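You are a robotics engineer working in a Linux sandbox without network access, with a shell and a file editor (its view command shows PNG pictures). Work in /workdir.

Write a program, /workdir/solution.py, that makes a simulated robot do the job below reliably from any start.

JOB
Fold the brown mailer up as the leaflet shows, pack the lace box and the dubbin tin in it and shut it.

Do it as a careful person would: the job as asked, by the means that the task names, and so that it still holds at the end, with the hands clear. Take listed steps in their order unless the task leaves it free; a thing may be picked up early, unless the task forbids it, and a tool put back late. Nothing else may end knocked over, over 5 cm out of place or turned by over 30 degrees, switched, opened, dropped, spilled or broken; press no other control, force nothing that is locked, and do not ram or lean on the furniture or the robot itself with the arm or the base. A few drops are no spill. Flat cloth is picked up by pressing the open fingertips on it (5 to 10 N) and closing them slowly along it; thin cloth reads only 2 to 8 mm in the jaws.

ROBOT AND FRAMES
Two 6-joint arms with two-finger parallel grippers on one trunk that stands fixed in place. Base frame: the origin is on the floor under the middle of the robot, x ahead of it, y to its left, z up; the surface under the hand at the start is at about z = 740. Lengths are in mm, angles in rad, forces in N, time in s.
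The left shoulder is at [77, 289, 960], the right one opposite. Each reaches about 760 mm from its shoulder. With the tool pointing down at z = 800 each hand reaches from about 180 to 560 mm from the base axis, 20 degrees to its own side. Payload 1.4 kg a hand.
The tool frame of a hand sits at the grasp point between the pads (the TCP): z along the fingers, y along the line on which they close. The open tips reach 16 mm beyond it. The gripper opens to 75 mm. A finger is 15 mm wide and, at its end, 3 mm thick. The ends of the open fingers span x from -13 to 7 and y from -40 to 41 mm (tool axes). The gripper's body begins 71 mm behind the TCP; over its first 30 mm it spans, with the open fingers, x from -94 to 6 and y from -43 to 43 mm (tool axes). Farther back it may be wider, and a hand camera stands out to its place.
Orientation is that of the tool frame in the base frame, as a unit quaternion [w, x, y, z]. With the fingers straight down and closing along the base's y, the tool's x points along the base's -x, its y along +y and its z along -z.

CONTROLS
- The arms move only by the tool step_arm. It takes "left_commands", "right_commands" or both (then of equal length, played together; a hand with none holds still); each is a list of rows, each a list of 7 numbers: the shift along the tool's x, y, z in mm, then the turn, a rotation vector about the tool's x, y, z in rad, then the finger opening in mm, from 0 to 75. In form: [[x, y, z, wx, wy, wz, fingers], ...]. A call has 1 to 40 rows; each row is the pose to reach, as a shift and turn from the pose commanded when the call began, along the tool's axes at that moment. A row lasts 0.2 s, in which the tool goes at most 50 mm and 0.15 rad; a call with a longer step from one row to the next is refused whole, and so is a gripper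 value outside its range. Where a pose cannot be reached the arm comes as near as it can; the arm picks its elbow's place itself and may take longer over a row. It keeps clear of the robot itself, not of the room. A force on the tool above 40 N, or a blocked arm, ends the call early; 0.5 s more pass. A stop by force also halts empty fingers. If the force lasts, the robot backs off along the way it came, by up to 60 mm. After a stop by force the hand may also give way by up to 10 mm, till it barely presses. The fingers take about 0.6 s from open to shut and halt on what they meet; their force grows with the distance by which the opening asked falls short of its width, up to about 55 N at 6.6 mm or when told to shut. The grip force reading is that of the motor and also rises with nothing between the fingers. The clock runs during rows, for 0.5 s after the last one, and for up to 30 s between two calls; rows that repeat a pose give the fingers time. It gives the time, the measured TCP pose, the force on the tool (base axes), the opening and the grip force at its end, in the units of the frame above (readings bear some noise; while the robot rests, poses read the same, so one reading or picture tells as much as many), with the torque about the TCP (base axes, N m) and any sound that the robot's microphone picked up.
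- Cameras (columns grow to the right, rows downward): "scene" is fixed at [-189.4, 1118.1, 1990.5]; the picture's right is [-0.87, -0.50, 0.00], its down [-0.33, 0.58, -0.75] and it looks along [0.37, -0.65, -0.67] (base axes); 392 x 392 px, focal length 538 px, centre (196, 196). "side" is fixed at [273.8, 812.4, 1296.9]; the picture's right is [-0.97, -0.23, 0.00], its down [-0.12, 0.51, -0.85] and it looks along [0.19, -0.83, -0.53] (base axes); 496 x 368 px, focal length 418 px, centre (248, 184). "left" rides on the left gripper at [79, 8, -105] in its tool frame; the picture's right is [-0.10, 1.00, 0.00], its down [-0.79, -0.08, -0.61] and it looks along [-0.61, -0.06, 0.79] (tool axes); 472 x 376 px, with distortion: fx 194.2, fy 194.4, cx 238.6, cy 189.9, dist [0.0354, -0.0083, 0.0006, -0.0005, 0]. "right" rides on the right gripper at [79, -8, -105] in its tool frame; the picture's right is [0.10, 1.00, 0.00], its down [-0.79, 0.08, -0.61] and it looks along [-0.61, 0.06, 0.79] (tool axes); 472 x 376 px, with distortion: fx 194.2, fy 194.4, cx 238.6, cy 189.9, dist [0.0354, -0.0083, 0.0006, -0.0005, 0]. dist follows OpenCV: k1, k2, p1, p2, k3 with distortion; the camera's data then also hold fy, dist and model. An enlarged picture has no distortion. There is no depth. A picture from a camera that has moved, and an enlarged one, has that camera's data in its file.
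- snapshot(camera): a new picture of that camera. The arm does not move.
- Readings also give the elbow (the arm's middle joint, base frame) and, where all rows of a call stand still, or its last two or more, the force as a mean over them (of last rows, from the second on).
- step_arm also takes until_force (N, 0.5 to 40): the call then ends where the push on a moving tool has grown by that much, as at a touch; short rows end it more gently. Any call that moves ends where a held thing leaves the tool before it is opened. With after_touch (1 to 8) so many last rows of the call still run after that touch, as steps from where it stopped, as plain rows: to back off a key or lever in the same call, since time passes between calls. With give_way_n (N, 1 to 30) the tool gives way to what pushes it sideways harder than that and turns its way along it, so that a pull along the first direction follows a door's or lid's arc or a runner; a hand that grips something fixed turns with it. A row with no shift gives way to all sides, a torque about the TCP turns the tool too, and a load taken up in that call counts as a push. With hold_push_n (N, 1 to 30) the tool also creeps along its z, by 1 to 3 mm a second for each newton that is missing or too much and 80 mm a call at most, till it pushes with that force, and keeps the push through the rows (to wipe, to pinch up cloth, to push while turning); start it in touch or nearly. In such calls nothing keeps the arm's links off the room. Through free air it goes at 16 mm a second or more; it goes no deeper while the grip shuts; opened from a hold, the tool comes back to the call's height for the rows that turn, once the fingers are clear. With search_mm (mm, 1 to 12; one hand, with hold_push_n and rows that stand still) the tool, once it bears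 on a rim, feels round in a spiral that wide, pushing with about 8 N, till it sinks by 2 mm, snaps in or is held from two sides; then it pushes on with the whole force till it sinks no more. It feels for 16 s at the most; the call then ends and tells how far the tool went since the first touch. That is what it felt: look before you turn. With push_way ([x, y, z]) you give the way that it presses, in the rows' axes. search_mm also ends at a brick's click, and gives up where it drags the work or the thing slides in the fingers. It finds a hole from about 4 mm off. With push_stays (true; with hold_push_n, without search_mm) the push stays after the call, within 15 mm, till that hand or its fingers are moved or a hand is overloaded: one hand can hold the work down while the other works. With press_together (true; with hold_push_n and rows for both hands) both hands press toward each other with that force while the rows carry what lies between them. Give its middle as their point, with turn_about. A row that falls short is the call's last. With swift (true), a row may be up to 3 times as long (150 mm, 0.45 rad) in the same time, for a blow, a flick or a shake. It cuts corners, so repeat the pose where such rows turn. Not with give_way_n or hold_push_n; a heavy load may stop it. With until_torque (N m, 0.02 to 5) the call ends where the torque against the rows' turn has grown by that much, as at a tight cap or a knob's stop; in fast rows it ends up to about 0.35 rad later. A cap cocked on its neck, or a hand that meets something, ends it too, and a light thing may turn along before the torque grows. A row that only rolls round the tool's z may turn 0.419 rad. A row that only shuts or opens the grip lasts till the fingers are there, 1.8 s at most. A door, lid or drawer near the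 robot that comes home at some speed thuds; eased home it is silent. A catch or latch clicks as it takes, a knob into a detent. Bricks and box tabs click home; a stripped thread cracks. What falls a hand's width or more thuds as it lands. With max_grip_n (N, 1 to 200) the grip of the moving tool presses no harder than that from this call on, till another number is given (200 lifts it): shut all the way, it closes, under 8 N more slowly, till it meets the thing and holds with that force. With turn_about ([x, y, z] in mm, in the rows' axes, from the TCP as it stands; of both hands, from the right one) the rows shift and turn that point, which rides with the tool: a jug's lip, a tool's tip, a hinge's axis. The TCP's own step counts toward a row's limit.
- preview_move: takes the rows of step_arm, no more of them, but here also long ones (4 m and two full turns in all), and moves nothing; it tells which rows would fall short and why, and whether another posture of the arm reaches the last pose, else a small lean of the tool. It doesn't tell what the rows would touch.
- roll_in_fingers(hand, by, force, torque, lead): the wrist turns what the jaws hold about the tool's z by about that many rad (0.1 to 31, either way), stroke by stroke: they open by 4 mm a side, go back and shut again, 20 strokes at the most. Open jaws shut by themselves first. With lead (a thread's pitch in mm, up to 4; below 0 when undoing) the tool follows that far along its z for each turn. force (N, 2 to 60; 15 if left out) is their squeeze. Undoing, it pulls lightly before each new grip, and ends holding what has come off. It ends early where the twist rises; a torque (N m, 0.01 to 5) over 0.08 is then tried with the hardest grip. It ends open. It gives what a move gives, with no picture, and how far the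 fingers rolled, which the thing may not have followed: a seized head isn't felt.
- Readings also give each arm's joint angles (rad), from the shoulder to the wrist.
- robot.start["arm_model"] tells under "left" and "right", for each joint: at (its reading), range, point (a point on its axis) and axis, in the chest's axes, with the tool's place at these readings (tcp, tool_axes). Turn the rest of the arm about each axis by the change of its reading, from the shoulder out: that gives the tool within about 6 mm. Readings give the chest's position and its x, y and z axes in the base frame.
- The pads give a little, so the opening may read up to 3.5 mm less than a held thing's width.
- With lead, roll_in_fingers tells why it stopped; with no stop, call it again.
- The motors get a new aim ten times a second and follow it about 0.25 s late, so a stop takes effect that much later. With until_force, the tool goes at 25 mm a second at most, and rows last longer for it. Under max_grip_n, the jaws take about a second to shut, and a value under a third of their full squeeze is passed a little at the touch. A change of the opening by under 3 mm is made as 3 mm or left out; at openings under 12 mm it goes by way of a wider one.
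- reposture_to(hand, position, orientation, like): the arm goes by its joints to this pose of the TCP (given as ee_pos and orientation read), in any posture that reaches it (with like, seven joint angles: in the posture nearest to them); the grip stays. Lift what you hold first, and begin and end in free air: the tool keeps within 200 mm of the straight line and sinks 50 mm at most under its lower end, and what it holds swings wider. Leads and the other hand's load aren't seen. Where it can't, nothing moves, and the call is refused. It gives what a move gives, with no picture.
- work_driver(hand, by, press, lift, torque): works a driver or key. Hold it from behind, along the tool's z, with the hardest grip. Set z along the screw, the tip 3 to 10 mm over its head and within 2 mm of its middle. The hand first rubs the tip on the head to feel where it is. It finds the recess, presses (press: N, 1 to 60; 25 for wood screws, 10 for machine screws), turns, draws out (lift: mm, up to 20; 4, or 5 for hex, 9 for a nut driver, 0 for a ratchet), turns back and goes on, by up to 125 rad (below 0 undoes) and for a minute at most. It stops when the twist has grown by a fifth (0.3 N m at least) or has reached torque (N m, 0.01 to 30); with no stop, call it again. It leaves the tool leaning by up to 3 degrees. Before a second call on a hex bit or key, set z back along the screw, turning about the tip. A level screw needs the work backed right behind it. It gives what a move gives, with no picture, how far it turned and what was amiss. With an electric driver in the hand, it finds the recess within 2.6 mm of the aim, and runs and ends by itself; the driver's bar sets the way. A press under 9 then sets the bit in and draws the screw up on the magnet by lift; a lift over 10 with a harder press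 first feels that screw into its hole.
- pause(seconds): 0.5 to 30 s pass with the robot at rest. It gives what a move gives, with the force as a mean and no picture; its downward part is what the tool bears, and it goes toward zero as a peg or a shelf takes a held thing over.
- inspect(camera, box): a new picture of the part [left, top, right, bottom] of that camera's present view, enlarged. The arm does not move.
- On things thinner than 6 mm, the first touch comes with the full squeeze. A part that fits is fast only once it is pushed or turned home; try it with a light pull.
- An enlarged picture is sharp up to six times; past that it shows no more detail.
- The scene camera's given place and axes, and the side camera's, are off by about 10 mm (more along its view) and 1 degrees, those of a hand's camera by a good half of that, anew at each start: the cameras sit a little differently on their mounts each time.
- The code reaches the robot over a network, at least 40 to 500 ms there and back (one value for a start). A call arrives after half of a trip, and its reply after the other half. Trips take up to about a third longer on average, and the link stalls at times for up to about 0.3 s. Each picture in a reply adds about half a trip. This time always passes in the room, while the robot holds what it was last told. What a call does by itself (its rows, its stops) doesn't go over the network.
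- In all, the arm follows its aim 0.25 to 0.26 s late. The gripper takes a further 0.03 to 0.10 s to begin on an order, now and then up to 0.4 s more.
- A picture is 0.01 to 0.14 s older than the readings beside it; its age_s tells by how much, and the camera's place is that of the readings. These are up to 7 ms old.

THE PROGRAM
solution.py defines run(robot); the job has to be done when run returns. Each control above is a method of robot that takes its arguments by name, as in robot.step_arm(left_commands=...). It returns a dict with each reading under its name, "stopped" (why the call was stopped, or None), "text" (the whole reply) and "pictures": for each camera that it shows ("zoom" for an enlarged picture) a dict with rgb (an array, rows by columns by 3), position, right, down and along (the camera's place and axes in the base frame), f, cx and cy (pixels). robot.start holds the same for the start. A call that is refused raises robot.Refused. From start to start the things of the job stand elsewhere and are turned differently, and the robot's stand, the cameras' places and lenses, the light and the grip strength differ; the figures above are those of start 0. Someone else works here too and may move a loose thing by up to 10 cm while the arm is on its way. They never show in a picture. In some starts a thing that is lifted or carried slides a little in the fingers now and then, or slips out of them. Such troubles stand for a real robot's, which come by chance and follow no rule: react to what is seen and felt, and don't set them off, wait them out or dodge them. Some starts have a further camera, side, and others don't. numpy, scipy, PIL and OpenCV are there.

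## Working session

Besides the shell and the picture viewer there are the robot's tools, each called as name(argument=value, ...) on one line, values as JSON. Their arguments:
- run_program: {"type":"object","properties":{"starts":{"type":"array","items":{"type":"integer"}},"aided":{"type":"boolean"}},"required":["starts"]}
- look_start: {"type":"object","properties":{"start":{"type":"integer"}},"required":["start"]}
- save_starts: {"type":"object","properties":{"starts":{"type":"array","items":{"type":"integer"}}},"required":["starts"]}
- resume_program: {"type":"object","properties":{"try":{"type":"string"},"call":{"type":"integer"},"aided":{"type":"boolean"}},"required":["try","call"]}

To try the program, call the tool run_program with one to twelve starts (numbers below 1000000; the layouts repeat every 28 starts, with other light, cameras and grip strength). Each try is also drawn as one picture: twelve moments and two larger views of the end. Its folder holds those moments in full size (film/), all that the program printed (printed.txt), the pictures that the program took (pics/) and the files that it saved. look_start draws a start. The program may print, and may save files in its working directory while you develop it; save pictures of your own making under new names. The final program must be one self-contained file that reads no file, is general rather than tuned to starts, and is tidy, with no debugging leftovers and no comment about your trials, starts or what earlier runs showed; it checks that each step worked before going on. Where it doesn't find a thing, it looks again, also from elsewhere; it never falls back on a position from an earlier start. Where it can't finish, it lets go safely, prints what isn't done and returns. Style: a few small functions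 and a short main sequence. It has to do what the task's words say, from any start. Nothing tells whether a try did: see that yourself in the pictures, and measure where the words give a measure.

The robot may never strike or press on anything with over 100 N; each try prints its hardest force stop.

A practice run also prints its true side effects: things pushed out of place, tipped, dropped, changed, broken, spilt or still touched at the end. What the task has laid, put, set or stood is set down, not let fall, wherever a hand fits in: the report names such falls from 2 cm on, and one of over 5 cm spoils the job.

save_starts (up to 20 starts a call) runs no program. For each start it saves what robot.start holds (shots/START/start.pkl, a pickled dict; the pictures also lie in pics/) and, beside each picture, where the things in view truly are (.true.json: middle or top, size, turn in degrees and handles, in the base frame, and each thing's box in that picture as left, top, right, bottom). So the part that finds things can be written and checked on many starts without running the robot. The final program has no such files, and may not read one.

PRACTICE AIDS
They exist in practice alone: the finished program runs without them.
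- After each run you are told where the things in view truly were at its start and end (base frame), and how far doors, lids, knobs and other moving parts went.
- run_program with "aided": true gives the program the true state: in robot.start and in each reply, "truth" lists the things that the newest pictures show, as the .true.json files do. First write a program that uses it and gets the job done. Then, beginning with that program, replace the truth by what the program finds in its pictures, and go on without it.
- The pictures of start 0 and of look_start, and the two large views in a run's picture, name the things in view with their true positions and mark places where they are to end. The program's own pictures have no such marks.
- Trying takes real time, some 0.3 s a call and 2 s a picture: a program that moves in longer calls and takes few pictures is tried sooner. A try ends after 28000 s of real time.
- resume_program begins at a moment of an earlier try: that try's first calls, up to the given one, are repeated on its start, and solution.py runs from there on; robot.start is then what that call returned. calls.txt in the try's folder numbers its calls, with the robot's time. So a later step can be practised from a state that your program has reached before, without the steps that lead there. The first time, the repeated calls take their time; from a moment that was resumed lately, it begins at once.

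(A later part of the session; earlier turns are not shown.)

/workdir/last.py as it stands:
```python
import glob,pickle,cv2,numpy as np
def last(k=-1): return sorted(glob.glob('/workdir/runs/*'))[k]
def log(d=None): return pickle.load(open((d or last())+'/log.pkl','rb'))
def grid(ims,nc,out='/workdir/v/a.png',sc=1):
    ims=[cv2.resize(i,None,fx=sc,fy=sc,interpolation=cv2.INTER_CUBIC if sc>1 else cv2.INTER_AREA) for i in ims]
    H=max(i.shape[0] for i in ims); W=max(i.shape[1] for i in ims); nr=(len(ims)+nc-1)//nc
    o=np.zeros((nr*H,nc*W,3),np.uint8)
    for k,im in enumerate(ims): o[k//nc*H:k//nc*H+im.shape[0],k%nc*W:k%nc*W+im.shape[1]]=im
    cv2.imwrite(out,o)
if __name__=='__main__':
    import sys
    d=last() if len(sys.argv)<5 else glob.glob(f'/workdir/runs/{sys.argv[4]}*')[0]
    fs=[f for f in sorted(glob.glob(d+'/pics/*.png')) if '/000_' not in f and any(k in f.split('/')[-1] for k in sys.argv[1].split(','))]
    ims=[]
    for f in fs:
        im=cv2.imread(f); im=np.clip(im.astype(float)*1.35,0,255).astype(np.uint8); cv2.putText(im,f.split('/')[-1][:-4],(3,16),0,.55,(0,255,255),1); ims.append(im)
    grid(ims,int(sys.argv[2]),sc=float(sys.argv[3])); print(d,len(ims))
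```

```bash
cd /workdir && cat src/g_fold.py src/h_lid.py
```

```text
# ---------------------------------------------------------------- folding

AXIS = -CARD / 2


def sweep(bench, h, arc, hinge=59, y=0, tilt=(53,), step=12, rest=0):
    """Leads the shut fingertips round a crease; the arc lists radius, angle and the crease's moment in N mm."""
    path = []
    for r, angle, moment in arc:
        p, up = polar((hinge, AXIS), r, angle, np.interp(angle, [0, 30, 100, 140], [0, 4.5, 4.5, 1]), y)
        path.append(bench.spot(h, p, tilt, up * moment / r))
    bench.move({h: path}, step=step, rest=rest)


def overfold(bench, h, first, y):
    """Folds a wall far past upright, so that it springs back to about upright."""
    sweep(bench, h, [(51, angle, 260) for angle in np.linspace(first, 130, 8)], y=y)
    for k in range(16):
        sweep(bench, h, [(52, min(136 + 3.5 * k, 160), 300 + 70 * k)], y=y, step=3)
        x, _, z = bench.where(h)
        if np.degrees(np.arctan2(z - AXIS, x - 59)) > 152.5 or norm(bench.push(h)) > 32:
            break
    bench.robot.pause(seconds=8)
    note(bench, f'overfold {k}', h)  #dev
    sweep(bench, h, [(49, angle, 0) for angle in (150, 125, 100, 80, 65)], y=y, step=20)
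    bench.move({h: [bench.spot(h, (170, y, 35), (50,)), bench.spot(h, (230, y, 60), (40,)), bench.spot(h, (240, y, 120), (30,))]})


def crease_ends(bench, lid, front):
    """Lifts the front wall and the tuck off the table; lid and front are the hands on those sides."""
    bench.travel({front: bench.spot(front, (200, -30, 130), (15,))})
    bench.hold(lid, (30, -20), (40,), 26, brace=6)
    raise_flap(bench, front, 'front', 59, 121.7, -30)
    bench.rise({lid: 80})
    bench.travel({lid: bench.spot(lid, (300, -30, 130), (15,))})
    bench.hold(front, (-152, -10), (48,), 26, 70, 6)
    raise_flap(bench, lid, 'tuck', 236.4, 293.5, 0)
    bench.rise({front: 80})


def fold_back(bench, h):
    """The fingertips go under the tuck and raise lid and back wall as one; then they fold the wall alone,
    while the holding hand turns the lid back and out of the way."""
    o, tilt = OTHER[h], (14,)
    bench.hold(o, (28, 0), tilt, 20, 70)
    bench.travel({h: bench.spot(h, (305, 0, 40), (53,))}, {h: 0})
    bench.move({h: bench.spot(h, (300, 0, 3), (53,))}, step=12)
    sweep(bench, h, [(222, 1, 0), (218, 8, 0), (210, 15, 100), (200, 25, 200), (192, 35, 260)] +
          [(187, angle, 260) for angle in np.linspace(47, 108, 6)], rest=12)
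    log(bench, 'pass 1', h)  #dev
    sweep(bench, h, [(190, angle, 0) for angle in (90, 72, 55, 40)], step=25)
    bench.move({h: [bench.spot(h, p, (53,)) for p in ((220, 0, 90), (170, 0, 20), (115, 0, 16))]}, step=20)
    log(bench, 'under', h)  #dev
    overfold(bench, h, 40, 0)
    bench.move({o: [bench.spot(o, p, tilt) for p in ((28, 0, 3), (35, 0, 50), (160, 0, 110))]})


def fold_front(bench, h):
    """The other hand comes over the lid and pins the floor; this one folds the front wall."""
    o, tilt = OTHER[h], (0, np.interp(bench.M[0, 3], (325, 360), (8, 20)))
    bench.travel({o: bench.spot(o, (240, -20, 250), (0, 30)), h: bench.spot(h, (220, -25, 110), (45,))})
    bench.move({o: [bench.spot(o, (10, -20, 250), (0, 30)), bench.spot(o, (10, -10, 60), tilt)]})
    bench.hold(o, (26, -10), tilt, 20, 30)
    log(bench, 'held', o)  #dev
    bench.travel({h: bench.spot(h, (140, -25, 45), (53,))}, {h: 0})
    bench.move({h: [bench.spot(h, p, (53,)) for p in ((130, -25, 4), (112, -25, 4))]}, step=12)
    overfold(bench, h, 22, -25)
    bench.move({o: [bench.spot(o, p, tilt) for p in ((26, -10, 3), (10, -10, 40), (0, -10, 110))]})


def square_up(bench):
    """Takes the front wall between the fingers and brings the mailer to the middle, with its lid away from the robot."""
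    def grip(y, z):
        return bench.M @ hand(h, (30, y, z), np.interp(bench.M[0, 3], (330, 365), (2, 15)), 0, 90)

    goal = on_table([376, 0, -90])
    for _ in tries(4, 'the mailer could not be set square in front of the robot'):
        if (abs(untwist(inv(goal) @ bench.M))[[0, 1, 5]] < [20, 11, 3.5]).all():
            return
        h, o = bench.lid_hand, OTHER[bench.lid_hand]
        bench.travel({h: grip(-70, 100), o: bench.spot(o, (300, -30, 160), (20,))}, {h: 45})
        bench.move({h: [grip(-70, 50), grip(-61, 38)]}, step=15, rest=1)
        bench.move({}, {h: 0}, rest=6, max_grip_n=25)
        log(bench, 'pinched', h)  #dev
        held = inv(bench.M) @ bench.arms[h].target()
        bench.move({h: [above(between(bench.M, goal, t), 1) @ held for t in np.linspace(.1, 1, 10)]}, turn=.1, rest=2)
        bench.M = goal
        bench.move({}, {h: 45}, rest=2, max_grip_n=200)
        bench.rise({h: 80})
        bench.survey({'back': 6, 'lid': 6, 'front': 6} if 'left outer' not in bench.angles else {'lid': 6})


@contextmanager
def pinned(bench, h, p=(20, -6), lean=18, brace=6):
    """One hand pins the floor meanwhile; its body also keeps the lid from coming forward."""
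    square_up(bench)
    bench.hold(h, p, (lean, 15), 23, 130, brace)
    yield
    x, y, _ = bench.where(h)
    bench.move({h: [bench.spot(h, p, (10, 15)) for p in ((x, y, 3), (x, -15, 40), (x, -30, 135), (x, -50, 170), (200, -40, 170))]})


EAR_WAY = [(175, 114, 25), (126, 111, 14), (138, 82, 11), (138, 60, 11), (130, 42, 16), (118, 30, 21), (102, 24, 23), (84, 24, 20), (68, 28, 18), (57, 36, 18)]
EAR_TILTS = {-1: [(50, 0, 90)] + [(50, 12, 90)] * 5 + [(50, 5, 90), (48, -3, 86), (46, -9, 80), (45, -12, 78)],
             1: [(54, 6, 35)] * 6 + [(54, 10, 45), (52, 13, 62), (50, 16, 82), (50, 17, 95)]}


def fold_ears(bench, h):
    """One fingertip leads each ear round its crease and far past square, so that it springs back to about square.
    It pushes low and rises as it goes, which keeps the ear from rubbing on the side flap."""
    for s, tilts in EAR_TILTS.items():
        way = [bench.spot(h, (x, s * y, z), tilt, (0, s * (x < 60), 0)) for (x, y, z), tilt in zip(EAR_WAY, tilts)]
        bench.travel({h: bench.spot(h, (190, s * 104, 70), tilts[0])}, {h: 0})
        bench.move({h: way[:5]}, step=12)
        log(bench, f'{s} ear half', h)  #dev
        bench.move({h: way[5:]}, step=12, rest=20)
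        note(bench, f'{s} ear', h)  #dev
        bench.move({h: [bench.spot(h, (x, s * y, z), tilts[-2]) for x, y, z in ((76, 29, 25), (104, 30, 45), (130, 25, 85), (180, 10, 120))]}, step=15)
        log(bench, f'{s} ear off', h)  #dev


def square_walls(bench, h):
    """Nudges the front wall and, by a wing of the lid, the back wall until their ears stand on the floor."""
    for way, tilt in (([(170, -90, 110), (72, -88, 48), (72, -59, 46), (72, -88, 48), (170, -90, 110)], (50, 12, 90)),
                      ([(190, 150, 135), (122, 150, 122), (122, 100, 122), (122, 135, 122), (190, 135, 135)], (50, 15, 0))):
        bench.travel({h: bench.spot(h, way[0], tilt)}, {h: 0})
        bench.move({h: [bench.spot(h, p, tilt) for p in way[1:3]]}, step=12)
        log(bench, 'nudge', h)  #dev
        bench.move({h: [bench.spot(h, p, tilt) for p in way[3:]]}, step=12)
        note(bench, 'nudged', h)  #dev


def straddle(bench, h, stages):
    """Leads the inner fingertip through places (x, z, lean, gap, push down) by a side wall, making up for the arm's softness."""
    lag = np.zeros(3)
    for x, z, lean, gap, down in stages:
        goal = np.array([x, -10, z])
        for _ in range(3):
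            bench.move({h: bench.spot(h, goal + lag, (lean, 20), (0, 0, -down), -gap / 2)}, {h: gap}, step=8, turn=.08)
            miss = goal - bench.where(h, -bench.gap(h) / 2)
            if norm(miss[::2]) < 2 or norm(bench.push(h)) > 12:
                break
            lag = np.clip(lag + .7 * miss, -12, 12)
        log(bench, f'jaw {x} {z} lag{lag}', h, -gap / 2)  #dev
        if norm(bench.push(h)) > 20:
            return False
    return True


def roll_side(bench, h):
    """Folds the outer wall up against the ears, rolls the inner wall over them with the open jaws and pinches it upright."""
    tilt = (50, 20)
    bench.travel({h: bench.spot(h, (250, -10, 45), tilt)}, {h: 0})
    bench.move({h: bench.spot(h, (240, -10, 4), tilt)}, step=12)
    sweep(bench, h, [(108, angle, 100) for angle in (3, 12, 25, 40, 55)] + [(98, 68, 100)], 98.3, -10, tilt)
    bench.move({h: bench.spot(h, (126, -10, 88), (44, 20), pad=-20)}, {h: 40}, step=12)
    note(bench, 'side up', h, -20)  #dev
    rolled = straddle(bench, h, ((100, 85, 40, 40, 0), (88, 82, 40, 40, 1), (80, 75, 40, 40, 4), (76, 66, 40, 40, 5), (73, 58, 40, 40, 4),
                                 (71, 51, 37, 37, 4), (71, 43, 28, 34, 4), (73, 34, 15, 30, 3), (72, 26, 6, 33, 1), (70, 19, 0, 36, 0)))
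    if rolled:
        seat_tabs(bench, h)
    bench.rise({h: 70})
    return rolled


def seat_tabs(bench, h):
    """Pinches the rolled wall upright, then eases the grip while pushing down, so that the pads stroke its tabs into their slots."""
    tilt, clicks = (0, 20), bench.clicks
    bench.move({h: [bench.spot(h, (95, -10, z), tilt) for z in (19, 22)]}, {h: 0}, step=3, rest=6)
    log(bench, 'pinched', h)  #dev
    for grip in (200, 26, 19, 13):
        bench.move({h: bench.spot(h, (95, -10, 21), tilt, (0, 0, -22))}, step=3, rest=3, max_grip_n=grip)
        log(bench, f'grip {grip}', h)  #dev
        if bench.clicks >= clicks + 2:
            break
    bench.move({h: bench.spot(h, bench.where(h), tilt)}, step=5)
    bench.move({}, {h: 30}, rest=3, max_grip_n=200)


def press_home(bench, h, clicks):
    """Presses on the rolled wall's top until it is level and so many clicks have been heard."""
    tilt = (50, 12)
    bench.move({h: bench.spot(h, (76, 0, 82), tilt)}, {h: 0})
    for n in (0, 10, 20, 25, 29, 33, 37):
        bench.move({h: bench.spot(h, (76, 0, 61), tilt, (n / 5, 0, -n))}, step=3, rest=1)
        log(bench, f'press {n}', h)  #dev
        if -bench.push(h)[2] > (15 if bench.clicks >= clicks else 28):
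            break
    bench.move({h: [bench.spot(h, p, tilt) for p in ((76, 0, 64), (76, 0, 80), (150, 0, 120))]}, step=12)


# ---------------------------------------------------------------- the lid

OPEN = -27


def lid_point(lid, along, depth, x=0.):
    """The place that lies so far along the lid from its hinge and so far in front of it; lid is its angle from upright."""
    s, c = np.sin(np.radians(lid)), np.cos(np.radians(lid))
    return np.array([x, 59 - along * s - depth * c, 61.5 + along * c - depth * s])


def tuck_point(lid, tuck, r, x, behind=0.):
    s, c = np.sin(np.radians(tuck)), np.cos(np.radians(tuck))
    return lid_point(lid, 114.4 + r * c + behind * s, r * s - behind * c, x)


def astride(bench, h, p, slope, back=0., pad=0.):
    """The pose in which the jaws, coming from the side, straddle a panel that slopes forward by so much from upright."""
    return bench.frame @ pose(p * [-SIDE[h], 1, 1], rx(slope)) @ hand(h, (0, 0, 0), 60, 0, 90) @ pose((0, -pad * SIDE[h], -back))


def crease_wing(bench, h, tight=15):
    """The near finger sweeps a wing round onto the lid, and the jaws pinch it down, so that it springs back to square."""
    def jaws(x, depth, gap=56):
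        slope = np.interp(x - 2 * min(depth, 0), (78, 110, 170), (-28, -16, 0))
        return astride(bench, h, lid_point(OPEN, 58, depth, x), slope, pad=-gap / 2), gap

    bench.travel({h: jaws(190, -12)[0]}, {h: 56})
    bench.move({h: [jaws(165, -26)[0], jaws(126, -24)[0]]}, step=14)
    swept = bench.lead(h, [jaws(122, 8), jaws(110, 24), jaws(94, 32), jaws(78, 33), jaws(70, 33, 40), jaws(54, 29, 34)])
    if swept:
        bench.move({h: jaws(54, tight - 1.5, tight)[0]}, {h: tight}, step=5, rest=22)
        note(bench, 'pinched', h)  #dev
        bench.move({h: jaws(60, 36, 48)[0]}, {h: 48}, step=8)
    bench.move({h: [jaws(x, 36, 48)[0] for x in (110, 190)] if swept else jaws(190, 8)[0]}, step=14)
    note(bench, 'wing off', h)  #dev
    return swept


def crease_tuck(bench, h):
    """Takes the tuck by its corner and folds it past square."""
    def grip(lid, tuck, back=0):
        return astride(bench, h, tuck_point(lid, tuck, 28, 63), max(lid + tuck, back / 8 - 5), back)

    bench.travel({h: grip(OPEN, 12, 75)}, {h: 56})
    bench.move({h: grip(OPEN, 12)}, step=14, rest=1)
    bench.move({}, {h: 0}, rest=6, max_grip_n=25)
    log(bench, 'gripped', h)  #dev
    stop = bench.move({h: [grip(lid, tuck) for lid, tuck in zip(np.linspace(OPEN, -38, 9), np.linspace(12, 108, 9))]}, turn=.1, rest=16)
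    note(bench, 'folded', h)  #dev
    bench.move({h: [grip(-35, 86), grip(-30, 62)]}, turn=.1)
    bench.move({}, {h: 40}, rest=3, max_grip_n=200)
    bench.move({h: grip(-30, 62, 90)}, step=14)
    note(bench, 'tuck off', h)  #dev
    return not stop


def lower_lid(bench, h):
    """Pushes the lid half way down, which takes its wings inside the side walls."""
    tilt = (55, 0)
    bench.travel({h: bench.spot(h, lid_point(OPEN, 92, -30, 150), (55, 8))}, {h: 0})
    bench.move({h: bench.spot(h, lid_point(OPEN, 92, -30, 50), tilt)}, step=16)
    for lid in (-20, 0, 15, 30, 45, 60):
        bench.move({h: bench.spot(h, lid_point(lid, 92, -5, 50), tilt)}, step=9)
        log(bench, f'lid {lid}', h)  #dev
    bench.move({h: [bench.spot(h, lid_point(35, 100, -25, x), tilt) for x in (60, 130)]}, step=14)
    note(bench, 'let go', h)  #dev


def tuck_in(bench, h, x=-35):
    """The open jaws straddle the lid's front crease: one finger folds the tuck under, the other lowers the lid."""
    def jaws(lid, tuck):
        gap = np.interp(tuck, (75, 113), (75, 43))
        return bench.spot(h, tuck_point(lid, tuck, 33, x, 2), (14, max(lid + tuck / 2 - 90, 5), 90), pad=-gap / 2), gap

    def on_lid(lid, gap, newtons=0):
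        return bench.spot(h, lid_point(lid, 85, -3, x + lid - 70), (14, 15, 90), (0, 0, -newtons), gap / 2)

    bench.travel({h: above(jaws(25, 50)[0], 20)}, {h: 75})
    bench.lead(h, [jaws(*angles) for angles in ((38, 60), (52, 66), (53, 82), (53, 98), (53, 113), (60, 113), (68, 113))])
    bench.move({h: on_lid(70, 43)}, step=7)
    note(bench, 'turned', h, 21.5)  #dev
    bench.move({h: on_lid(71, 70)}, {h: 70}, step=5)
    for lid, n in ((80, 0), (90, 3), (90, 12)):
        bench.move({h: on_lid(lid, 70, n)}, step=5, rest=3)
        log(bench, f'press {lid} {n}', h, 35)  #dev
    bench.move({h: [on_lid(89, 70), above(on_lid(89, 70), 90)]}, step=12)
    note(bench, 'off', h)  #dev
```

```bash
cd /workdir && cat src/i_pack.py src/w_main.py src/dev.py src/x_all.py
```

```text
# ---------------------------------------------------------------- packing

SEARCH = [((360, -60, 200), 0, 15, 0), ((280, -50, 210), 0, 0, -50), ((440, -50, 250), 0, 15, 50), ((150, -70, 220), 0, 0, 0), ((360, -50, 210), 0, 0, 0)]


def find_item(bench, item):
    """Looks for the item from one place after another."""
    h = item['hand']
    for view in SEARCH:
        bench.travel({h: on_table([400, 0, -90]) @ hand(h, *view)}, {h: 75})
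        c = bench.look(h)
        X = see_item(c, bench.eye(c), item)
        if X is not None:
            return X
    raise Failed(f'the {item["name"]} is not to be seen')


def grasp_pose(bench, item, X):
    """The easiest grasp of the item, if there is one. In and beside the folded mailer the camera is on the outside."""
    def ease(T):
        return min(arm.ease(T), arm.ease(above(T, 60)), .4) - .03 * abs(arm.solve(T)[0][5])

    arm, out = bench.arms[item['hand']], abs(apply(inv(bench.M), X[:3, 3])[0])
    grasps = [X @ pose((0, 0, 4), rz(turn) @ DOWN) for turn in item['turns']]
    if bench.angles and out < 190:
        return max(grasps, key=lambda T: T[1, 0] * arm.s) @ pose(R=ry(-35 * (out > 90)))
    T = max(grasps, key=ease)
    return T if ease(T) > .06 else None


def draw_in(bench, item, X):
    """Slides an item that lies too near or too far for a grasp."""
    def at(p, up, force=(0, 0, 0)):
        x, y = p - (60, 300 * SIDE[h])
        tip = np.interp(np.hypot(x, y), (170, 330, 480, 620), (-18, 0, 18, 42))
        return bench.arms[h].pressing(on_table([*p, np.degrees(np.arctan2(y, x)) - 90]) @ hand(h, (0, 0, 14 + up), 0, tip, 20), np.array(force))

    h, start = item['hand'], X[:2, 3]
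    drag(bench, h, at, start, start + 140 * (item['waits'] - start) / norm(item['waits'] - start), 6)


def holds(bench, item):
    return 12 < bench.gap(item['hand']) < item['width'] + 7


def take(bench, item, T, gap):
    """Comes down over the item and closes on it; tells whether it is held."""
    h = item['hand']
    if bench.lead(h, [(above(T, up), gap) for up in (25, 0)], 2):
        bench.move({}, {h: 0}, rest=7, max_grip_n=item['squeeze'])
        return holds(bench, item)


def let_go(bench, item, height):
    h = item['hand']
    bench.move({}, {h: item['width'] + 14}, rest=3, max_grip_n=200)
    T = bench.arms[h].target()
    bench.move({h: [above(T, 10), above(T, TABLE + height - T[2, 3])]}, step=20)


def pick(bench, item, X):
    """Takes the item off the table, looking again from just above it."""
    h = item['hand']
    for _ in tries(8, f'the {item["name"]} could not be picked up'):
        T = grasp_pose(bench, item, X)
        if T is None:
            draw_in(bench, item, X)
            X = find_item(bench, item)
            continue
        bench.travel({h: above(T, 70)}, {h: 75})
        before, X = X, see_item(*bench.views((h,))[0], item)
        note(bench, f'pick {before[:2, 3]} {None if X is None else (X[:2, 3], round(heading(X)))} ' + things(bench))  #dev
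        X = find_item(bench, item) if X is None else X
        T = grasp_pose(bench, item, X)
        if T is not None and norm((T - bench.at(h))[:2, 3]) < 22 and abs(heading(inv(T) @ bench.at(h))) < 35:
            if take(bench, item, T, 75):
                return bench.move({h: above(bench.arms[h].target(), 13)}, step=7)
            let_go(bench, item, 75)


def clear_away(bench, item):
    """Sets the item down to one side, unless it is there already; gives its pose there."""
    h = item['hand']
    for _ in tries(5, f'the {item["name"]} could not be moved out of the way'):
        X = find_item(bench, item)
        if abs(X[1, 3]) > 420:
            return X
        pick(bench, item, X)
        R = bench.arms[h].target()[:3, :3]
        T = pose((*item['waits'], TABLE + 4), rz(45 * SIDE[h]) @ R if R[2, 2] > -.9 else DOWN)
        if not bench.move({h: above(T, 13)}, step=20) and holds(bench, item):
            bench.move({h: above(T, -1)}, step=5, rest=1)
        let_go(bench, item, 65)


def over_box(bench, h, x, z):
    """A place on the way into the mailer; it passes in front of the lid's wing."""
    return bench.spot(h, (x, np.interp(z, (35, 85), (1, -19)), z), (0, 0, 90))


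def carry_over(bench, item):
    """Carries the held item over the side wall; gives how far off the middle of the pads it sits, or None if it is lost."""
    h = item['hand']
    if bench.move({h: [over_box(bench, h, 260, 13), over_box(bench, h, 215, 85)]}, step=20, rest=1) or not holds(bench, item):
        return None
    X = see_item(*bench.views((h,))[0], item, bench.at(h)[2, 3] - 4, .3)
    seat = 0 if X is None else np.clip(apply(inv(bench.at(h)), X[:3, 3])[0], -30, 30)
    log(bench, f'seat {seat} {X is None} ' + things(bench), h)  #dev
    if bench.move({h: over_box(bench, h, item['way'][0] - seat, 85)}, rest=1) or not holds(bench, item):
        return None
    bench.measure((h,))
    bench.lead(h, [(over_box(bench, h, item['way'][0] - seat, z), 0) for z in (70, 32)], 2, 8)
    return seat


def set_in(bench, item, seat):
    """Lowers the held item to the mailer's floor, at its place there."""
    h = item['hand']
    bench.lead(h, [(over_box(bench, h, x - seat, 11), 0) for x in item['way']], 1.5, 8)
    bench.move({h: above(bench.arms[h].target(), -8)}, step=4, rest=1)


def look_inside(bench, item):
    """The item's pose in the mailer's frame, if it lies in the mailer."""
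    h = item['hand']
    bench.move({h: [bench.spot(h, (15, -22, 172), (12, 10, 90)), bench.spot(h, (15, -8, 172), (12, 10))]}, {h: 75})
    X = see_item(*bench.measure((h,))[0], item, TABLE + CARD, .3)
    log(bench, f'inside {None if X is None else (apply(inv(bench.M), X[:3, 3]), round(heading(inv(bench.M) @ X)))} ' + things(bench))  #dev
    bench.move({h: bench.spot(h, (200, -30, 172), (12, 10))})
    return inv(bench.M) @ X if X is not None and (abs(apply(inv(bench.M), X[:3, 3])[:2]) < [88, 55]).all() else None


def pack(bench, item):
    """Sets the item in the mailer; one that ends where the wings or the tuck must come down is set anew."""
    h, inside = item['hand'], None
    for _ in tries(6, f'the {item["name"]} is not at its place in the mailer'):
        if inside is None:
            pick(bench, item, clear_away(bench, item))
            seat = carry_over(bench, item)
        else:
            T = grasp_pose(bench, item, bench.M @ inside)
            bench.move({h: [bench.spot(h, (x, -25, 150), (12, 10, 90)) for x in (200, 40)] + [above(T, 120), above(T, 70)]}, {h: item['width'] + 14})
            seat = 0 if take(bench, item, T, item['width'] + 14) else None
        if seat is not None:
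            set_in(bench, item, seat)
        let_go(bench, item, 148)
        inside = look_inside(bench, item)
        bench.survey()
        square_up(bench)
        if inside is not None:
            corners, (low, high) = apply(inside, item['corners'])[:, :2], item['room']
            if (corners > low).all() and (corners < high).all():
                return


# ---------------------------------------------------------------- the job

def make_room(bench):
    """laying the flat mailer out"""
    find_blank(bench)
    take_bearings(bench)
    for item in (LACE_BOX, TIN):
        clear_away(bench, item)
    find_blank(bench)
    lay_out(bench)
    take_bearings(bench)


def raise_front_and_back(bench):
    """raising the front and back walls"""
    h = bench.lid_hand
    crease_ends(bench, h, OTHER[h])
    for _ in tries(3, 'the back wall does not stay up'):
        fold_back(bench, h)
        bench.angles.update({'back': 80, 'lid': -30, 'left back ear': -28, 'right back ear': -28})
        bench.survey({'back': 15, 'lid': 15, 'front': 6}, 260)
        if bench.angles['back'] > 62 and bench.angles['lid'] < -10:
            break
    for _ in tries(3, 'the front wall does not stay up'):
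        fold_front(bench, OTHER[h])
        bench.angles.update({'front': 90, 'left front ear': -38, 'right front ear': -38})
        bench.measure(SIDE, {'front': 20, 'back': 6, 'lid': 6})
        if bench.angles['front'] > 70:
            break
        bench.rise({h: 140})


def turn_ears_in(bench):
    """turning the ears in"""
    for h in SIDE:
        ears = [h + ' front ear', h + ' back ear']
        for _ in tries(3, f'the {h} ears do not stay in'):
            with pinned(bench, OTHER[h]):
                fold_ears(bench, h)
            bench.angles.update(dict.fromkeys(ears, 88))
            bench.survey({'front': 6, 'back': 6, 'lid': 6})
            if all(bench.shows(ear, -30, 0, 30) for ear in ears):
                break


def lock_sides(bench):
    """rolling and locking the side walls"""
    for h in ('right', 'left'):
        clicks = bench.clicks + 2
        for k in tries(4, f'the {h} wall does not lock'):
            with pinned(bench, OTHER[h]):
                if k == 0:
                    raise_flap(bench, h, h + ' inner', 165, 229, -16)
                if k > 0 or h == 'right':
                    square_walls(bench, h)
                if roll_side(bench, h):
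                    press_home(bench, h, clicks)
                log(bench, f'side {bench.clicks - clicks + 2} clicks', h)  #dev
                bench.move({h: bench.spot(h, (200, -10, 130), (30, 12))})
            bench.angles.update({f'{h} {part}': 90 for part in ('outer', 'top', 'inner')}, front=90, back=89, lid=OPEN)
            bench.survey({'lid': 6})
            if bench.shows(h + ' outer', 30, 50, 70) and (k > 0 or bench.clicks >= clicks):
                break


def crease_lid(bench):
    """folding the lid's wings and tuck"""
    for h, name, crease, rest, rivals in (('left', 'left wing', crease_wing, 92, (0, 10)), ('right', 'right wing', crease_wing, 92, (0, 10)),
                                          ('right', 'tuck', crease_tuck, 57, (10, 25, 35))):
        for _ in tries(4, f'the {name} does not stay folded'):
            with pinned(bench, OTHER[h], (15, -2), 10, 0):
                creased = crease(bench, h)
            bench.angles[name] = rest
            bench.survey({'lid': 6, 'tuck': 6})
            if bench.shows(name, *rivals) and creased:
                break


def pack_lace_box(bench):
    """packing the lace box"""
    pack(bench, LACE_BOX)


def pack_tin(bench):
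    """packing the dubbin tin"""
    pack(bench, TIN)


def shut(bench):
    """shutting the lid"""
    for _ in tries(4, 'the lid does not stay shut'):
        square_up(bench)
        bench.hold('left', (94, 0, 61), (50, 5), 22, 45)
        if bench.angles['lid'] < 15:
            lower_lid(bench, 'right')
        tuck_in(bench, 'right')
        bench.move({'left': [bench.spot('left', p, (50, 5)) for p in ((95, -5, 63), (110, -5, 110))]})
        bench.angles.update(lid=70, tuck=80)
        bench.survey({'lid': 25, 'tuck': 11})
        if bench.angles['lid'] > 84:
            return


STEPS = [make_room, raise_front_and_back, turn_ears_in, lock_sides, crease_lid, pack_lace_box, pack_tin, shut]


def stand_clear(bench):
    """Sets down what a hand still carries, lets go and lifts both hands off the work."""
    for h, arm in bench.arms.items():
        with suppress(Failed, bench.robot.Refused):
            if arm.gap == 0 and bench.gap(h) > 12:
                bench.move({h: above(bench.at(h), TABLE - bench.at(h)[2, 3])}, step=5, until_force=8)
            bench.move({h: bench.at(h)}, {h: min(bench.gap(h) + 14, 75)}, rest=3, max_grip_n=200)
            bench.rise({h: max(TABLE + 130 - bench.at(h)[2, 3], 20)})


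def run(robot):
    bench = Bench(robot)
    for k, step in enumerate(STEPS):
        try:
            step(bench)
        except Exception as trouble:
            stand_clear(bench)
            print(f'Stopped: {trouble}. Not done: {", ".join(left.__doc__ for left in STEPS[k:])}.')
            return
    print('The mailer is folded, packed and shut.')
import pickle, os, time
np.set_printoptions(precision=1, suppress=True, linewidth=200)
LOG = []
import builtins, io
OUT = io.StringIO()
def print(*a, **k): builtins.print(*a, **k, file=OUT)
job = run
class Spy:
    def __init__(s, robot): s.robot = robot; s.start = robot.start; s.Refused = robot.Refused; s.truth = {}; s.fresh = {}; s.n = 0
    def __getattr__(s, name):
        def f(**kw):
            r = getattr(s.robot, name)(**kw); s.n += 1
            if r.get('truth'): s.fresh = {t['name'].replace('brown mailer ', ''): t for t in r['truth']}; s.truth.update(s.fresh)
            if r.get('stopped') and 'until_force' not in kw: print('STOP', s.n, r['stopped'])
            for l in r['text'].split('\n'):
                if any(k in l for k in ('sound', 'short', 'heard')): print('  #', s.n, l[:230])
            LOG.append(dict(n=s.n, name=name, r={k: v for k, v in r.items() if k not in ('text', 'pictures')}))
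            return r
        return f
_play = Rig.play
def play(self, rows, options):
    r = _play(self, rows, options); LOG[-1]['cmd'] = {h: a.command.copy() for h, a in self.arms.items()}; LOG[-1]['gap'] = {h: a.gap for h, a in self.arms.items()}; LOG[-1]['M'] = getattr(self, 'M', None); LOG[-1]['angles'] = dict(self.angles); return r
Rig.play = play
def tipview(rig, h, w=45):
    return rig.robot.inspect(camera=h, box=[238 - int(w * 1.25), 170 - w, 238 + int(w * 1.25), 170 + w])['pictures']['zoom']
def short(n): return ''.join(w[0] for w in n.split())
def angles(rig):
    T = getattr(rig.robot, 'fresh', {}); m = T.get('brown mailer', {})
    return f"M{m.get('centre')},{m.get('yaw')},t{m.get('tilt')} " + ' '.join(f"{short(n)}={t['now']:.0f}" for n, t in sorted(T.items(), key=lambda v: short(v[0])) if 'now' in t and abs(t['now']) > .5)
def show(rig, tag='', M=None, hands=SIDE):
    I = inv(M) if M is not None else np.eye(4); o = []
    for h in hands:
        T = rig.at(h); C = rig.arms[h].target()
        o.append(f"{h[0]} p{(I@T)[:3,3]} e{I[:3,:3]@(T-C)[:3,3]} F{I[:3,:3]@rig.force(h)} g{rig.reply[h+'_finger_gap']}")
    print(f"{tag} #{rig.robot.n}", ' | '.join(o))
def zoom(rig, cam, P, rad):
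    c = FIXED[cam]
    u = pixels(c, apply(inv(camera_pose(c)), P)); w = rad * c['f'] / norm(P - c['position']); H, W = c['rgb'].shape[:2]
    box = [int(np.clip(v, 0, m)) for v, m in zip([u[0] - w * W / H, u[1] - w, u[0] + w * W / H, u[1] + w], (W, H, W, H))]
    return rig.robot.inspect(camera=cam, box=box)['pictures']['zoom']
def peek(rig, M, tag='', cam='side', rad=150, at=(0, 0, 40)):
    zoom(rig, cam, apply(M, at), rad); print(tag, f'#{rig.robot.n}', angles(rig))
def true_M(robot):
    m = [t for t in robot.start['truth'] if t['name'] == 'brown mailer'][0]
    return on_table([*m['centre'][:2], m['yaw']])
def save(rig, **kw):
    pickle.dump(dict(log=LOG, arms={h: dict(vars(a)) for h, a in rig.arms.items()}, fixed=FIXED, gains=rig.gains, room=(rig.near, rig.far), **kw), open('log.pkl', 'wb'))
import signal, hashlib, traceback
def _dog(*a): raise RuntimeError('watchdog')
def key(robot): return hashlib.md5(repr([robot.start['left_ee_pos'], robot.start['right_ee_pos'], robot.start['pictures']['scene']['position']]).encode()).hexdigest()[:8]
FIXED = {}
def run(robot):
    try: signal.signal(signal.SIGVTALRM, _dog); signal.setitimer(signal.ITIMER_VIRTUAL, 900)
    except Exception as e: print('no watchdog', e)
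    G = {}; FIXED.update({c: v for c, v in robot.start.get('pictures', {}).items() if c in ('scene', 'side')})
    try: main(Spy(robot), G)
    except Exception: print('\n'.join(l for l in traceback.format_exc().split('\n') if 'File' in l or l[:1] != ' ')[-500:])
    if 'rig' in G: save(G['rig'], M=G.get('M'))
    open('out.txt', 'w').write(OUT.getvalue()); builtins.print('\n'.join(l[:150] for l in OUT.getvalue().split('\n')[-4:]))
def resume(robot, G, run, n):
    import glob
    d = pickle.load(open(glob.glob(f'/workdir/runs/{run}*')[0] + '/log.pkl', 'rb')); e = [e for e in d['log'] if 'cmd' in e and e['n'] <= n][-1]
    rig = G['rig'] = Bench.__new__(Bench); rig.robot = robot; rig.reply = e['r']; rig.arms = {}; robot.n = n; LOG.extend(v for v in d['log'] if v['n'] <= n)
    for h in SIDE:
        a = rig.arms[h] = Arm.__new__(Arm); vars(a).update(d['arms'][h]); a.command = e['cmd'][h]; a.gap = e.get('gap', {h: a.gap})[h]; a.adrift = False
    rig.gains = d.get('gains') or {k: np.ones(3) for k in ('left', 'right', 'scene', 'side')}; rig.near, rig.far = d.get('room', (250, 740)); rig.series = [[]]
    FIXED.update(d.get('fixed') or pickle.load(open('/workdir/shots/0/start.pkl', 'rb'))['pictures']); M = G['M'] = rig.M = d['M'] if e.get('M') is None else e['M']
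    rig.angles = dict(e.get('angles', {})); rig.clicks = 0
    return rig, M
_look = Rig.look
def look(self, cam):
    c = _look(self, cam); LOG[-1].update(pic={k: (np.clip(v, 0, 255).astype(np.uint8) if k == 'rgb' else v) for k, v in c.items() if k != 'shades'}, eye=self.eye(c), M=self.M, angles=dict(self.angles)); return c
Rig.look = look
def rep(rig, tag, h, pad=0, look=True):
    if look: rig.look(h)
    print(tag, f'#{rig.robot.n}', rig.where(h, pad), 'F', rig.push(h), angles(rig) if look else '')
def seen(rig, hands, doubt=None, near=600):
    t = time.process_time(); s = rig.measure(hands, doubt, near)
    print(f'  seen #{rig.robot.n}', rig.M[:2, 3], f'{heading(rig.M):.1f} s={s:.1f}', {short(k): round(v) for k, v in rig.angles.items()}, f'{time.process_time()-t:.1f}s', '| true', angles(rig))
L, R = 'left', 'right'
def park(b, hands=SIDE, x=150): b.travel({h: b.spot(h, (x, -30, 130), (15,)) for h in hands})
PEEK = [0]
def note(b, tag, h=None, pad=0):
    if PEEK[0]:
        zoom(b, 'side' if 'side' in FIXED else 'scene', apply(b.M, (0, 10, 60)), PEEK[0])
    print(tag, f'#{b.robot.n}', *((b.where(h, pad), 'F', b.push(h), f"g{b.reply[h + '_finger_gap']:.0f}") if h else ()), angles(b) if hasattr(b.robot, 'fresh') else '')

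def log(b, tag, h=None, pad=0):
    print(tag, f'#{b.robot.n}', *((b.where(h, pad), 'F', b.push(h), f"g{b.reply[h + '_finger_gap']:.0f}") if h else ()), angles(b))
def things(b):
    T = b.robot.truth; m = T.get('brown mailer')
    if not m: return ''
    I = inv(on_table([*m['centre'][:2], m['yaw']]))
    return ' '.join(f"{n[:3]}{T[n]['centre']},{T[n]['yaw']},t{T[n]['tilt']} inM{apply(I, T[n]['centre'])}" for n in ('lace box', 'dubbin tin') if n in b.robot.fresh)
_measure = Bench.measure
def measure(self, hands, doubt=None, near=600):
    v = _measure(self, hands, doubt, near)
    print(f'  seen #{self.robot.n}', self.M[:2, 3], f'{heading(self.M):.1f}', {short(k): round(self.angles[k]) for k in doubt or {}}, '| true', angles(self)); return v
Bench.measure = measure
def seen(rig, *a): return rig.measure(*a)
def main(robot, G):
    b = G['rig'] = Bench(robot)
    for step in STEPS:
        print('==', step.__name__, robot.n, round(b.reply['time']), f'cpu {time.process_time():.0f}'); step(b)
    print('END', robot.n, round(b.reply['time']), things(b))
```

```bash
cd /workdir && cat lg.py ov.py p.sh; ./p.sh 065_start15 | tail -25; python3 lg.py 065_start15 548 570 l 0
```

```text
"""python3 lg.py run n0 n1 hand pad : fingertip place/force per call"""
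exec(open('/workdir/kit.py').read())
import sys
d = pickle.load(open(glob.glob(f'/workdir/runs/{sys.argv[1]}*')[0] + '/log.pkl', 'rb'))
b = Bench.__new__(Bench); b.arms = {}
for h in SIDE: a = b.arms[h] = Arm.__new__(Arm); vars(a).update(d['arms'][h])
h = {'l': 'left', 'r': 'right'}[sys.argv[4]]; pad = float(sys.argv[5])
for e in d['log']:
    if int(sys.argv[2]) <= e['n'] <= int(sys.argv[3]) and 'cmd' in e:
        b.reply, b.M = e['r'], e['M']; print(e['n'], b.where(h, pad), b.push(h), e['gap'][h], '| other', b.where(OTHER[h]), b.push(OTHER[h]))
"""overlay of the model on logged pictures: python3 ov.py run n1 n2 ..."""
exec(open('/workdir/kit.py').read())
import sys
from last import grid
def overlay(c, E, M, an, sc=2):
    im = cv2.resize(np.clip(c['rgb'][..., ::-1] * 1.3, 0, 255).astype(np.uint8), None, fx=sc, fy=sc, interpolation=cv2.INTER_CUBIC)
    for n in PANELS:
        P = apply(inv(E) @ M @ folded(n, an), RIMS[n][0] if len(RIMS[n][0]) else CORNERS[n]); P = P[P[:, 2] > 20]
        for u in (pixels(c, P) + .5) * sc: cv2.circle(im, (int(u[0]), int(u[1])), 1, (0, 255, 255), -1)
    return im
if __name__ == '__main__':
    d = pickle.load(open(glob.glob(f'/workdir/runs/{sys.argv[1]}*')[0] + '/log.pkl', 'rb')); ims = []
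    for n in map(int, sys.argv[2:]):
        e = [e for e in d['log'] if e['n'] == n][0]; nx = ([v for v in d['log'] if v['n'] > n and 'cmd' in v] + [e])[0]
        ims.append(overlay(e['pic'], e['eye'], nx['M'], nx['angles']))
    grid(ims, 2 if len(ims) < 5 else 3, sc=.85 if len(ims) < 5 else .62)
#!/bin/bash
d=$(ls -d /workdir/runs/* | tail -1); [ -n "$1" ] && d=$(ls -d /workdir/runs/$1 /workdir/runs/$1* 2>/dev/null | head -1)
sed -E 's/ [lr][bf]e=(89|90)//g; s/ [lr]iw=8[45]//g; s/ [lr]ow=90//g; s/ [lr]wt=9[45]//g; s/ [fb]w=90//g; s/.[a-z]+.: (90|89),? ?//g; s/, 741.0//; s/\.0([],])/\1/g; s/,t0//; s/  +/ /g' $([ -f $d/out.txt ] && echo $d/out.txt || echo $d/printed.txt) | cut -c1-200
lead lag[ 1.2 0.1 -0.9] #514 [27.6 2.2 10.4] F [-1.3 0.3 -0.8] g39 M[378, -14],-92 bw=89 l=-30 liw=86
 seen #519 [376.8 -5.7] -89.9 {} | true M[378, -14],-92 bw=89 l=-31 liw=86 llw=90 rlw=93 tf=58
inside (array([22.6, 7.4, 0. ]), 179) lac[384, -37, 751],-92 inM[22.8 6.8 8. ] dub[395, 444, 749],-6,t0 inM[-458.3 1. 6. ] #519 M[378, -14],-92,t0 bw=89 l=-31 liw=86 llw=90 rlw=93 tf=58
 survey [375.3 -5.6] -90.4 [] 0.02 #523 M[378, -14],-92 liw=86 llw=90 rlw=93
== pack_tin 523 1010 cpu 29
pick [380.7 457.4] (array([378.2, 454.7]), 0) lac[384, -37, 751],-92 inM[22.8 6.8 8. ] dub[395, 444, 749],-6,t0 inM[-458.3 1. 6. ] #527 M[378, -14],-92,t0 bw=89 l=-31 llw=90 rlw=93 tf=58
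lead lag[0. 0. 0.] #528 [459.1 0. 26.4] F [1.1 0.3 0.7] g75 M[378, -14],-92 bw=89 l=-31 llw=90 rlw=93 tf=58
lead lag[0. 0. 0.] #529 [459.7 -0.8 1.8] F [ 0.7 0.8 -0.3] g75 M[378, -14],-92 bw=89 l=-31 llw=90 rlw=93 tf=58
seat -4.788396521835523 False lac[384, -37, 751],-92 inM[22.8 6.8 8. ] dub[363, 199, 831],-126,t0 inM[-212.3 -22.4 88. ] #533 [214.7 -20.1 82.7] F [ 0. -0. 1.5] g51 M[378, -14],-92,t0 liw=86 llw=90 rl
 seen #535 [379. -5.4] -89.8 {} | true M[378, -14],-92 bw=89 l=-31 liw=86 llw=90 rlw=93
lead lag[0. 0. 0.] #536 [ 62.2 -14.5 70.2] F [-0. 1.4 -0.1] g51 M[378, -14],-92 bw=89 l=-31 liw=86 llw=90 rlw=93
lead lag[ 1.6 -0.9 -0.4] #538 [60.3 1.5 32.4] F [-0.1 0.9 -0.6] g51 M[378, -14],-92 bw=89 l=-31 liw=86 llw=90 rlw=93
lead lag[ 1.1 0.4 -0.5] #541 [62.4 0.2 10.5] F [-0.3 1.2 0.8] g51 M[378, -14],-92 bw=89 l=-31 liw=86 llw=90 rlw=93
lead lag[ 0.8 -0.5 0.4] #543 [50.2 0.1 10.2] F [-1. 2.6 0.1] g51 M[378, -14],-92 bw=89 l=-31 liw=86 llw=90
 seen #548 [378.2 -3.9] -89.9 {} | true M[378, -14],-92 bw=89 l=-31 liw=86 llw=90 rlw=93 tf=58
inside (array([-49. , 6.1, 0. ]), 90) lac[384, -39, 751],-92 inM[24.8 6.9 8. ] dub[381, 35, 752],-125,t0 inM[-49.1 1.3 9. ] #548 M[378, -14],-92,t0 bw=89 l=-31 liw=86 llw=90 rlw=93 tf=58
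 survey [375.3 -2.9] -89.5 [] 0.05 #552 M[378, -14],-92 liw=86 llw=90 rlw=93
== shut 552 1057 cpu 30
Traceback (most recent call last):
 File "solution.py", line 1557, in run
 File "solution.py", line 1605, in main
 File "solution.py", line 1468, in shut
 File "solution.py", line 728, in hold
<run_path>.Failed: the mailer could not be pinned to the table

549 [199.9 -27.4 170.4] [-0.4 -1.6 -0.2] 75 | other [201.9 -30.2 129.7] [ 0.2 -0.1 -1.2]
550 [199.6 -31.3 128.7] [-0.2  1.8  0.7] 75 | other [200.5 -30.4 129.6] [ 0.5  1.2 -0.1]
553 [ 94.4   1.8 105.9] [-0.2  0.2 -1.6] 0 | other [201.3 -28.  130. ] [ 0.3  0.5 -0.4]
554 [94.1  1.4 71.9] [ 0.5 -0.2 -0.8] 0 | other [201.3 -28.7 129.8] [-0.3  1.6  0.5]
555 [94.3  1.3 63.3] [-0.4 -0.5 -0.7] 0 | other [201.3 -28.2 129.9] [-0.3  0.7  0.5]
556 [94.4  0.7 62.1] [-1.4 -0.9 -2.7] 0 | other [201.4 -27.9 129.9] [-0.8  0.   0.1]
557 [93.8  0.5 62.6] [-0.4 -1.2 -4.9] 0 | other [201.2 -28.1 130. ] [-0.1  0.4 -0.4]
558 [94.   1.2 62.2] [-1.4 -1.2 -6.9] 0 | other [201.  -27.7 130. ] [ 0.6 -0.2  0.3]
559 [93.4  0.5 62.3] [-0.1 -0.9 -9.3] 0 | other [201.  -28.3 130. ] [ 0.5  0.8 -0.6]
560 [93.8  0.6 62.1] [ -1.   -1.5 -10.1] 0 | other [201.2 -28.3 129.4] [-0.2  0.5 -0.5]
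561 [94.1  1.  61.4] [ -3.7  -2.6 -13.6] 0 | other [201.3 -28.3 129.3] [-0.4  0.6  0.2]
562 [93.5 -7.2 61.3] [ -2.7   0.3 -16. ] 0 | other [201.4 -27.9 129.3] [-0.5 -0.2  0.4]
563 [ 94.8 -10.9  59.7] [  1.5   0.5 -13.3] 0 | other [201.8 -28.2 129.2] [-1.9  0.2 -0. ]
564 [120.2 -12.   24.1] [ 0.1 -0.3 -0.4] 0 | other [201.4 -27.7 129.4] [-0.8 -0.6 -0.4]
565 [123.9 -14.5  19.1] [-0.1  1.2 -0.9] 0 | other [201.1 -28.1 129.4] [ 0.3  0.2 -0.1]
```

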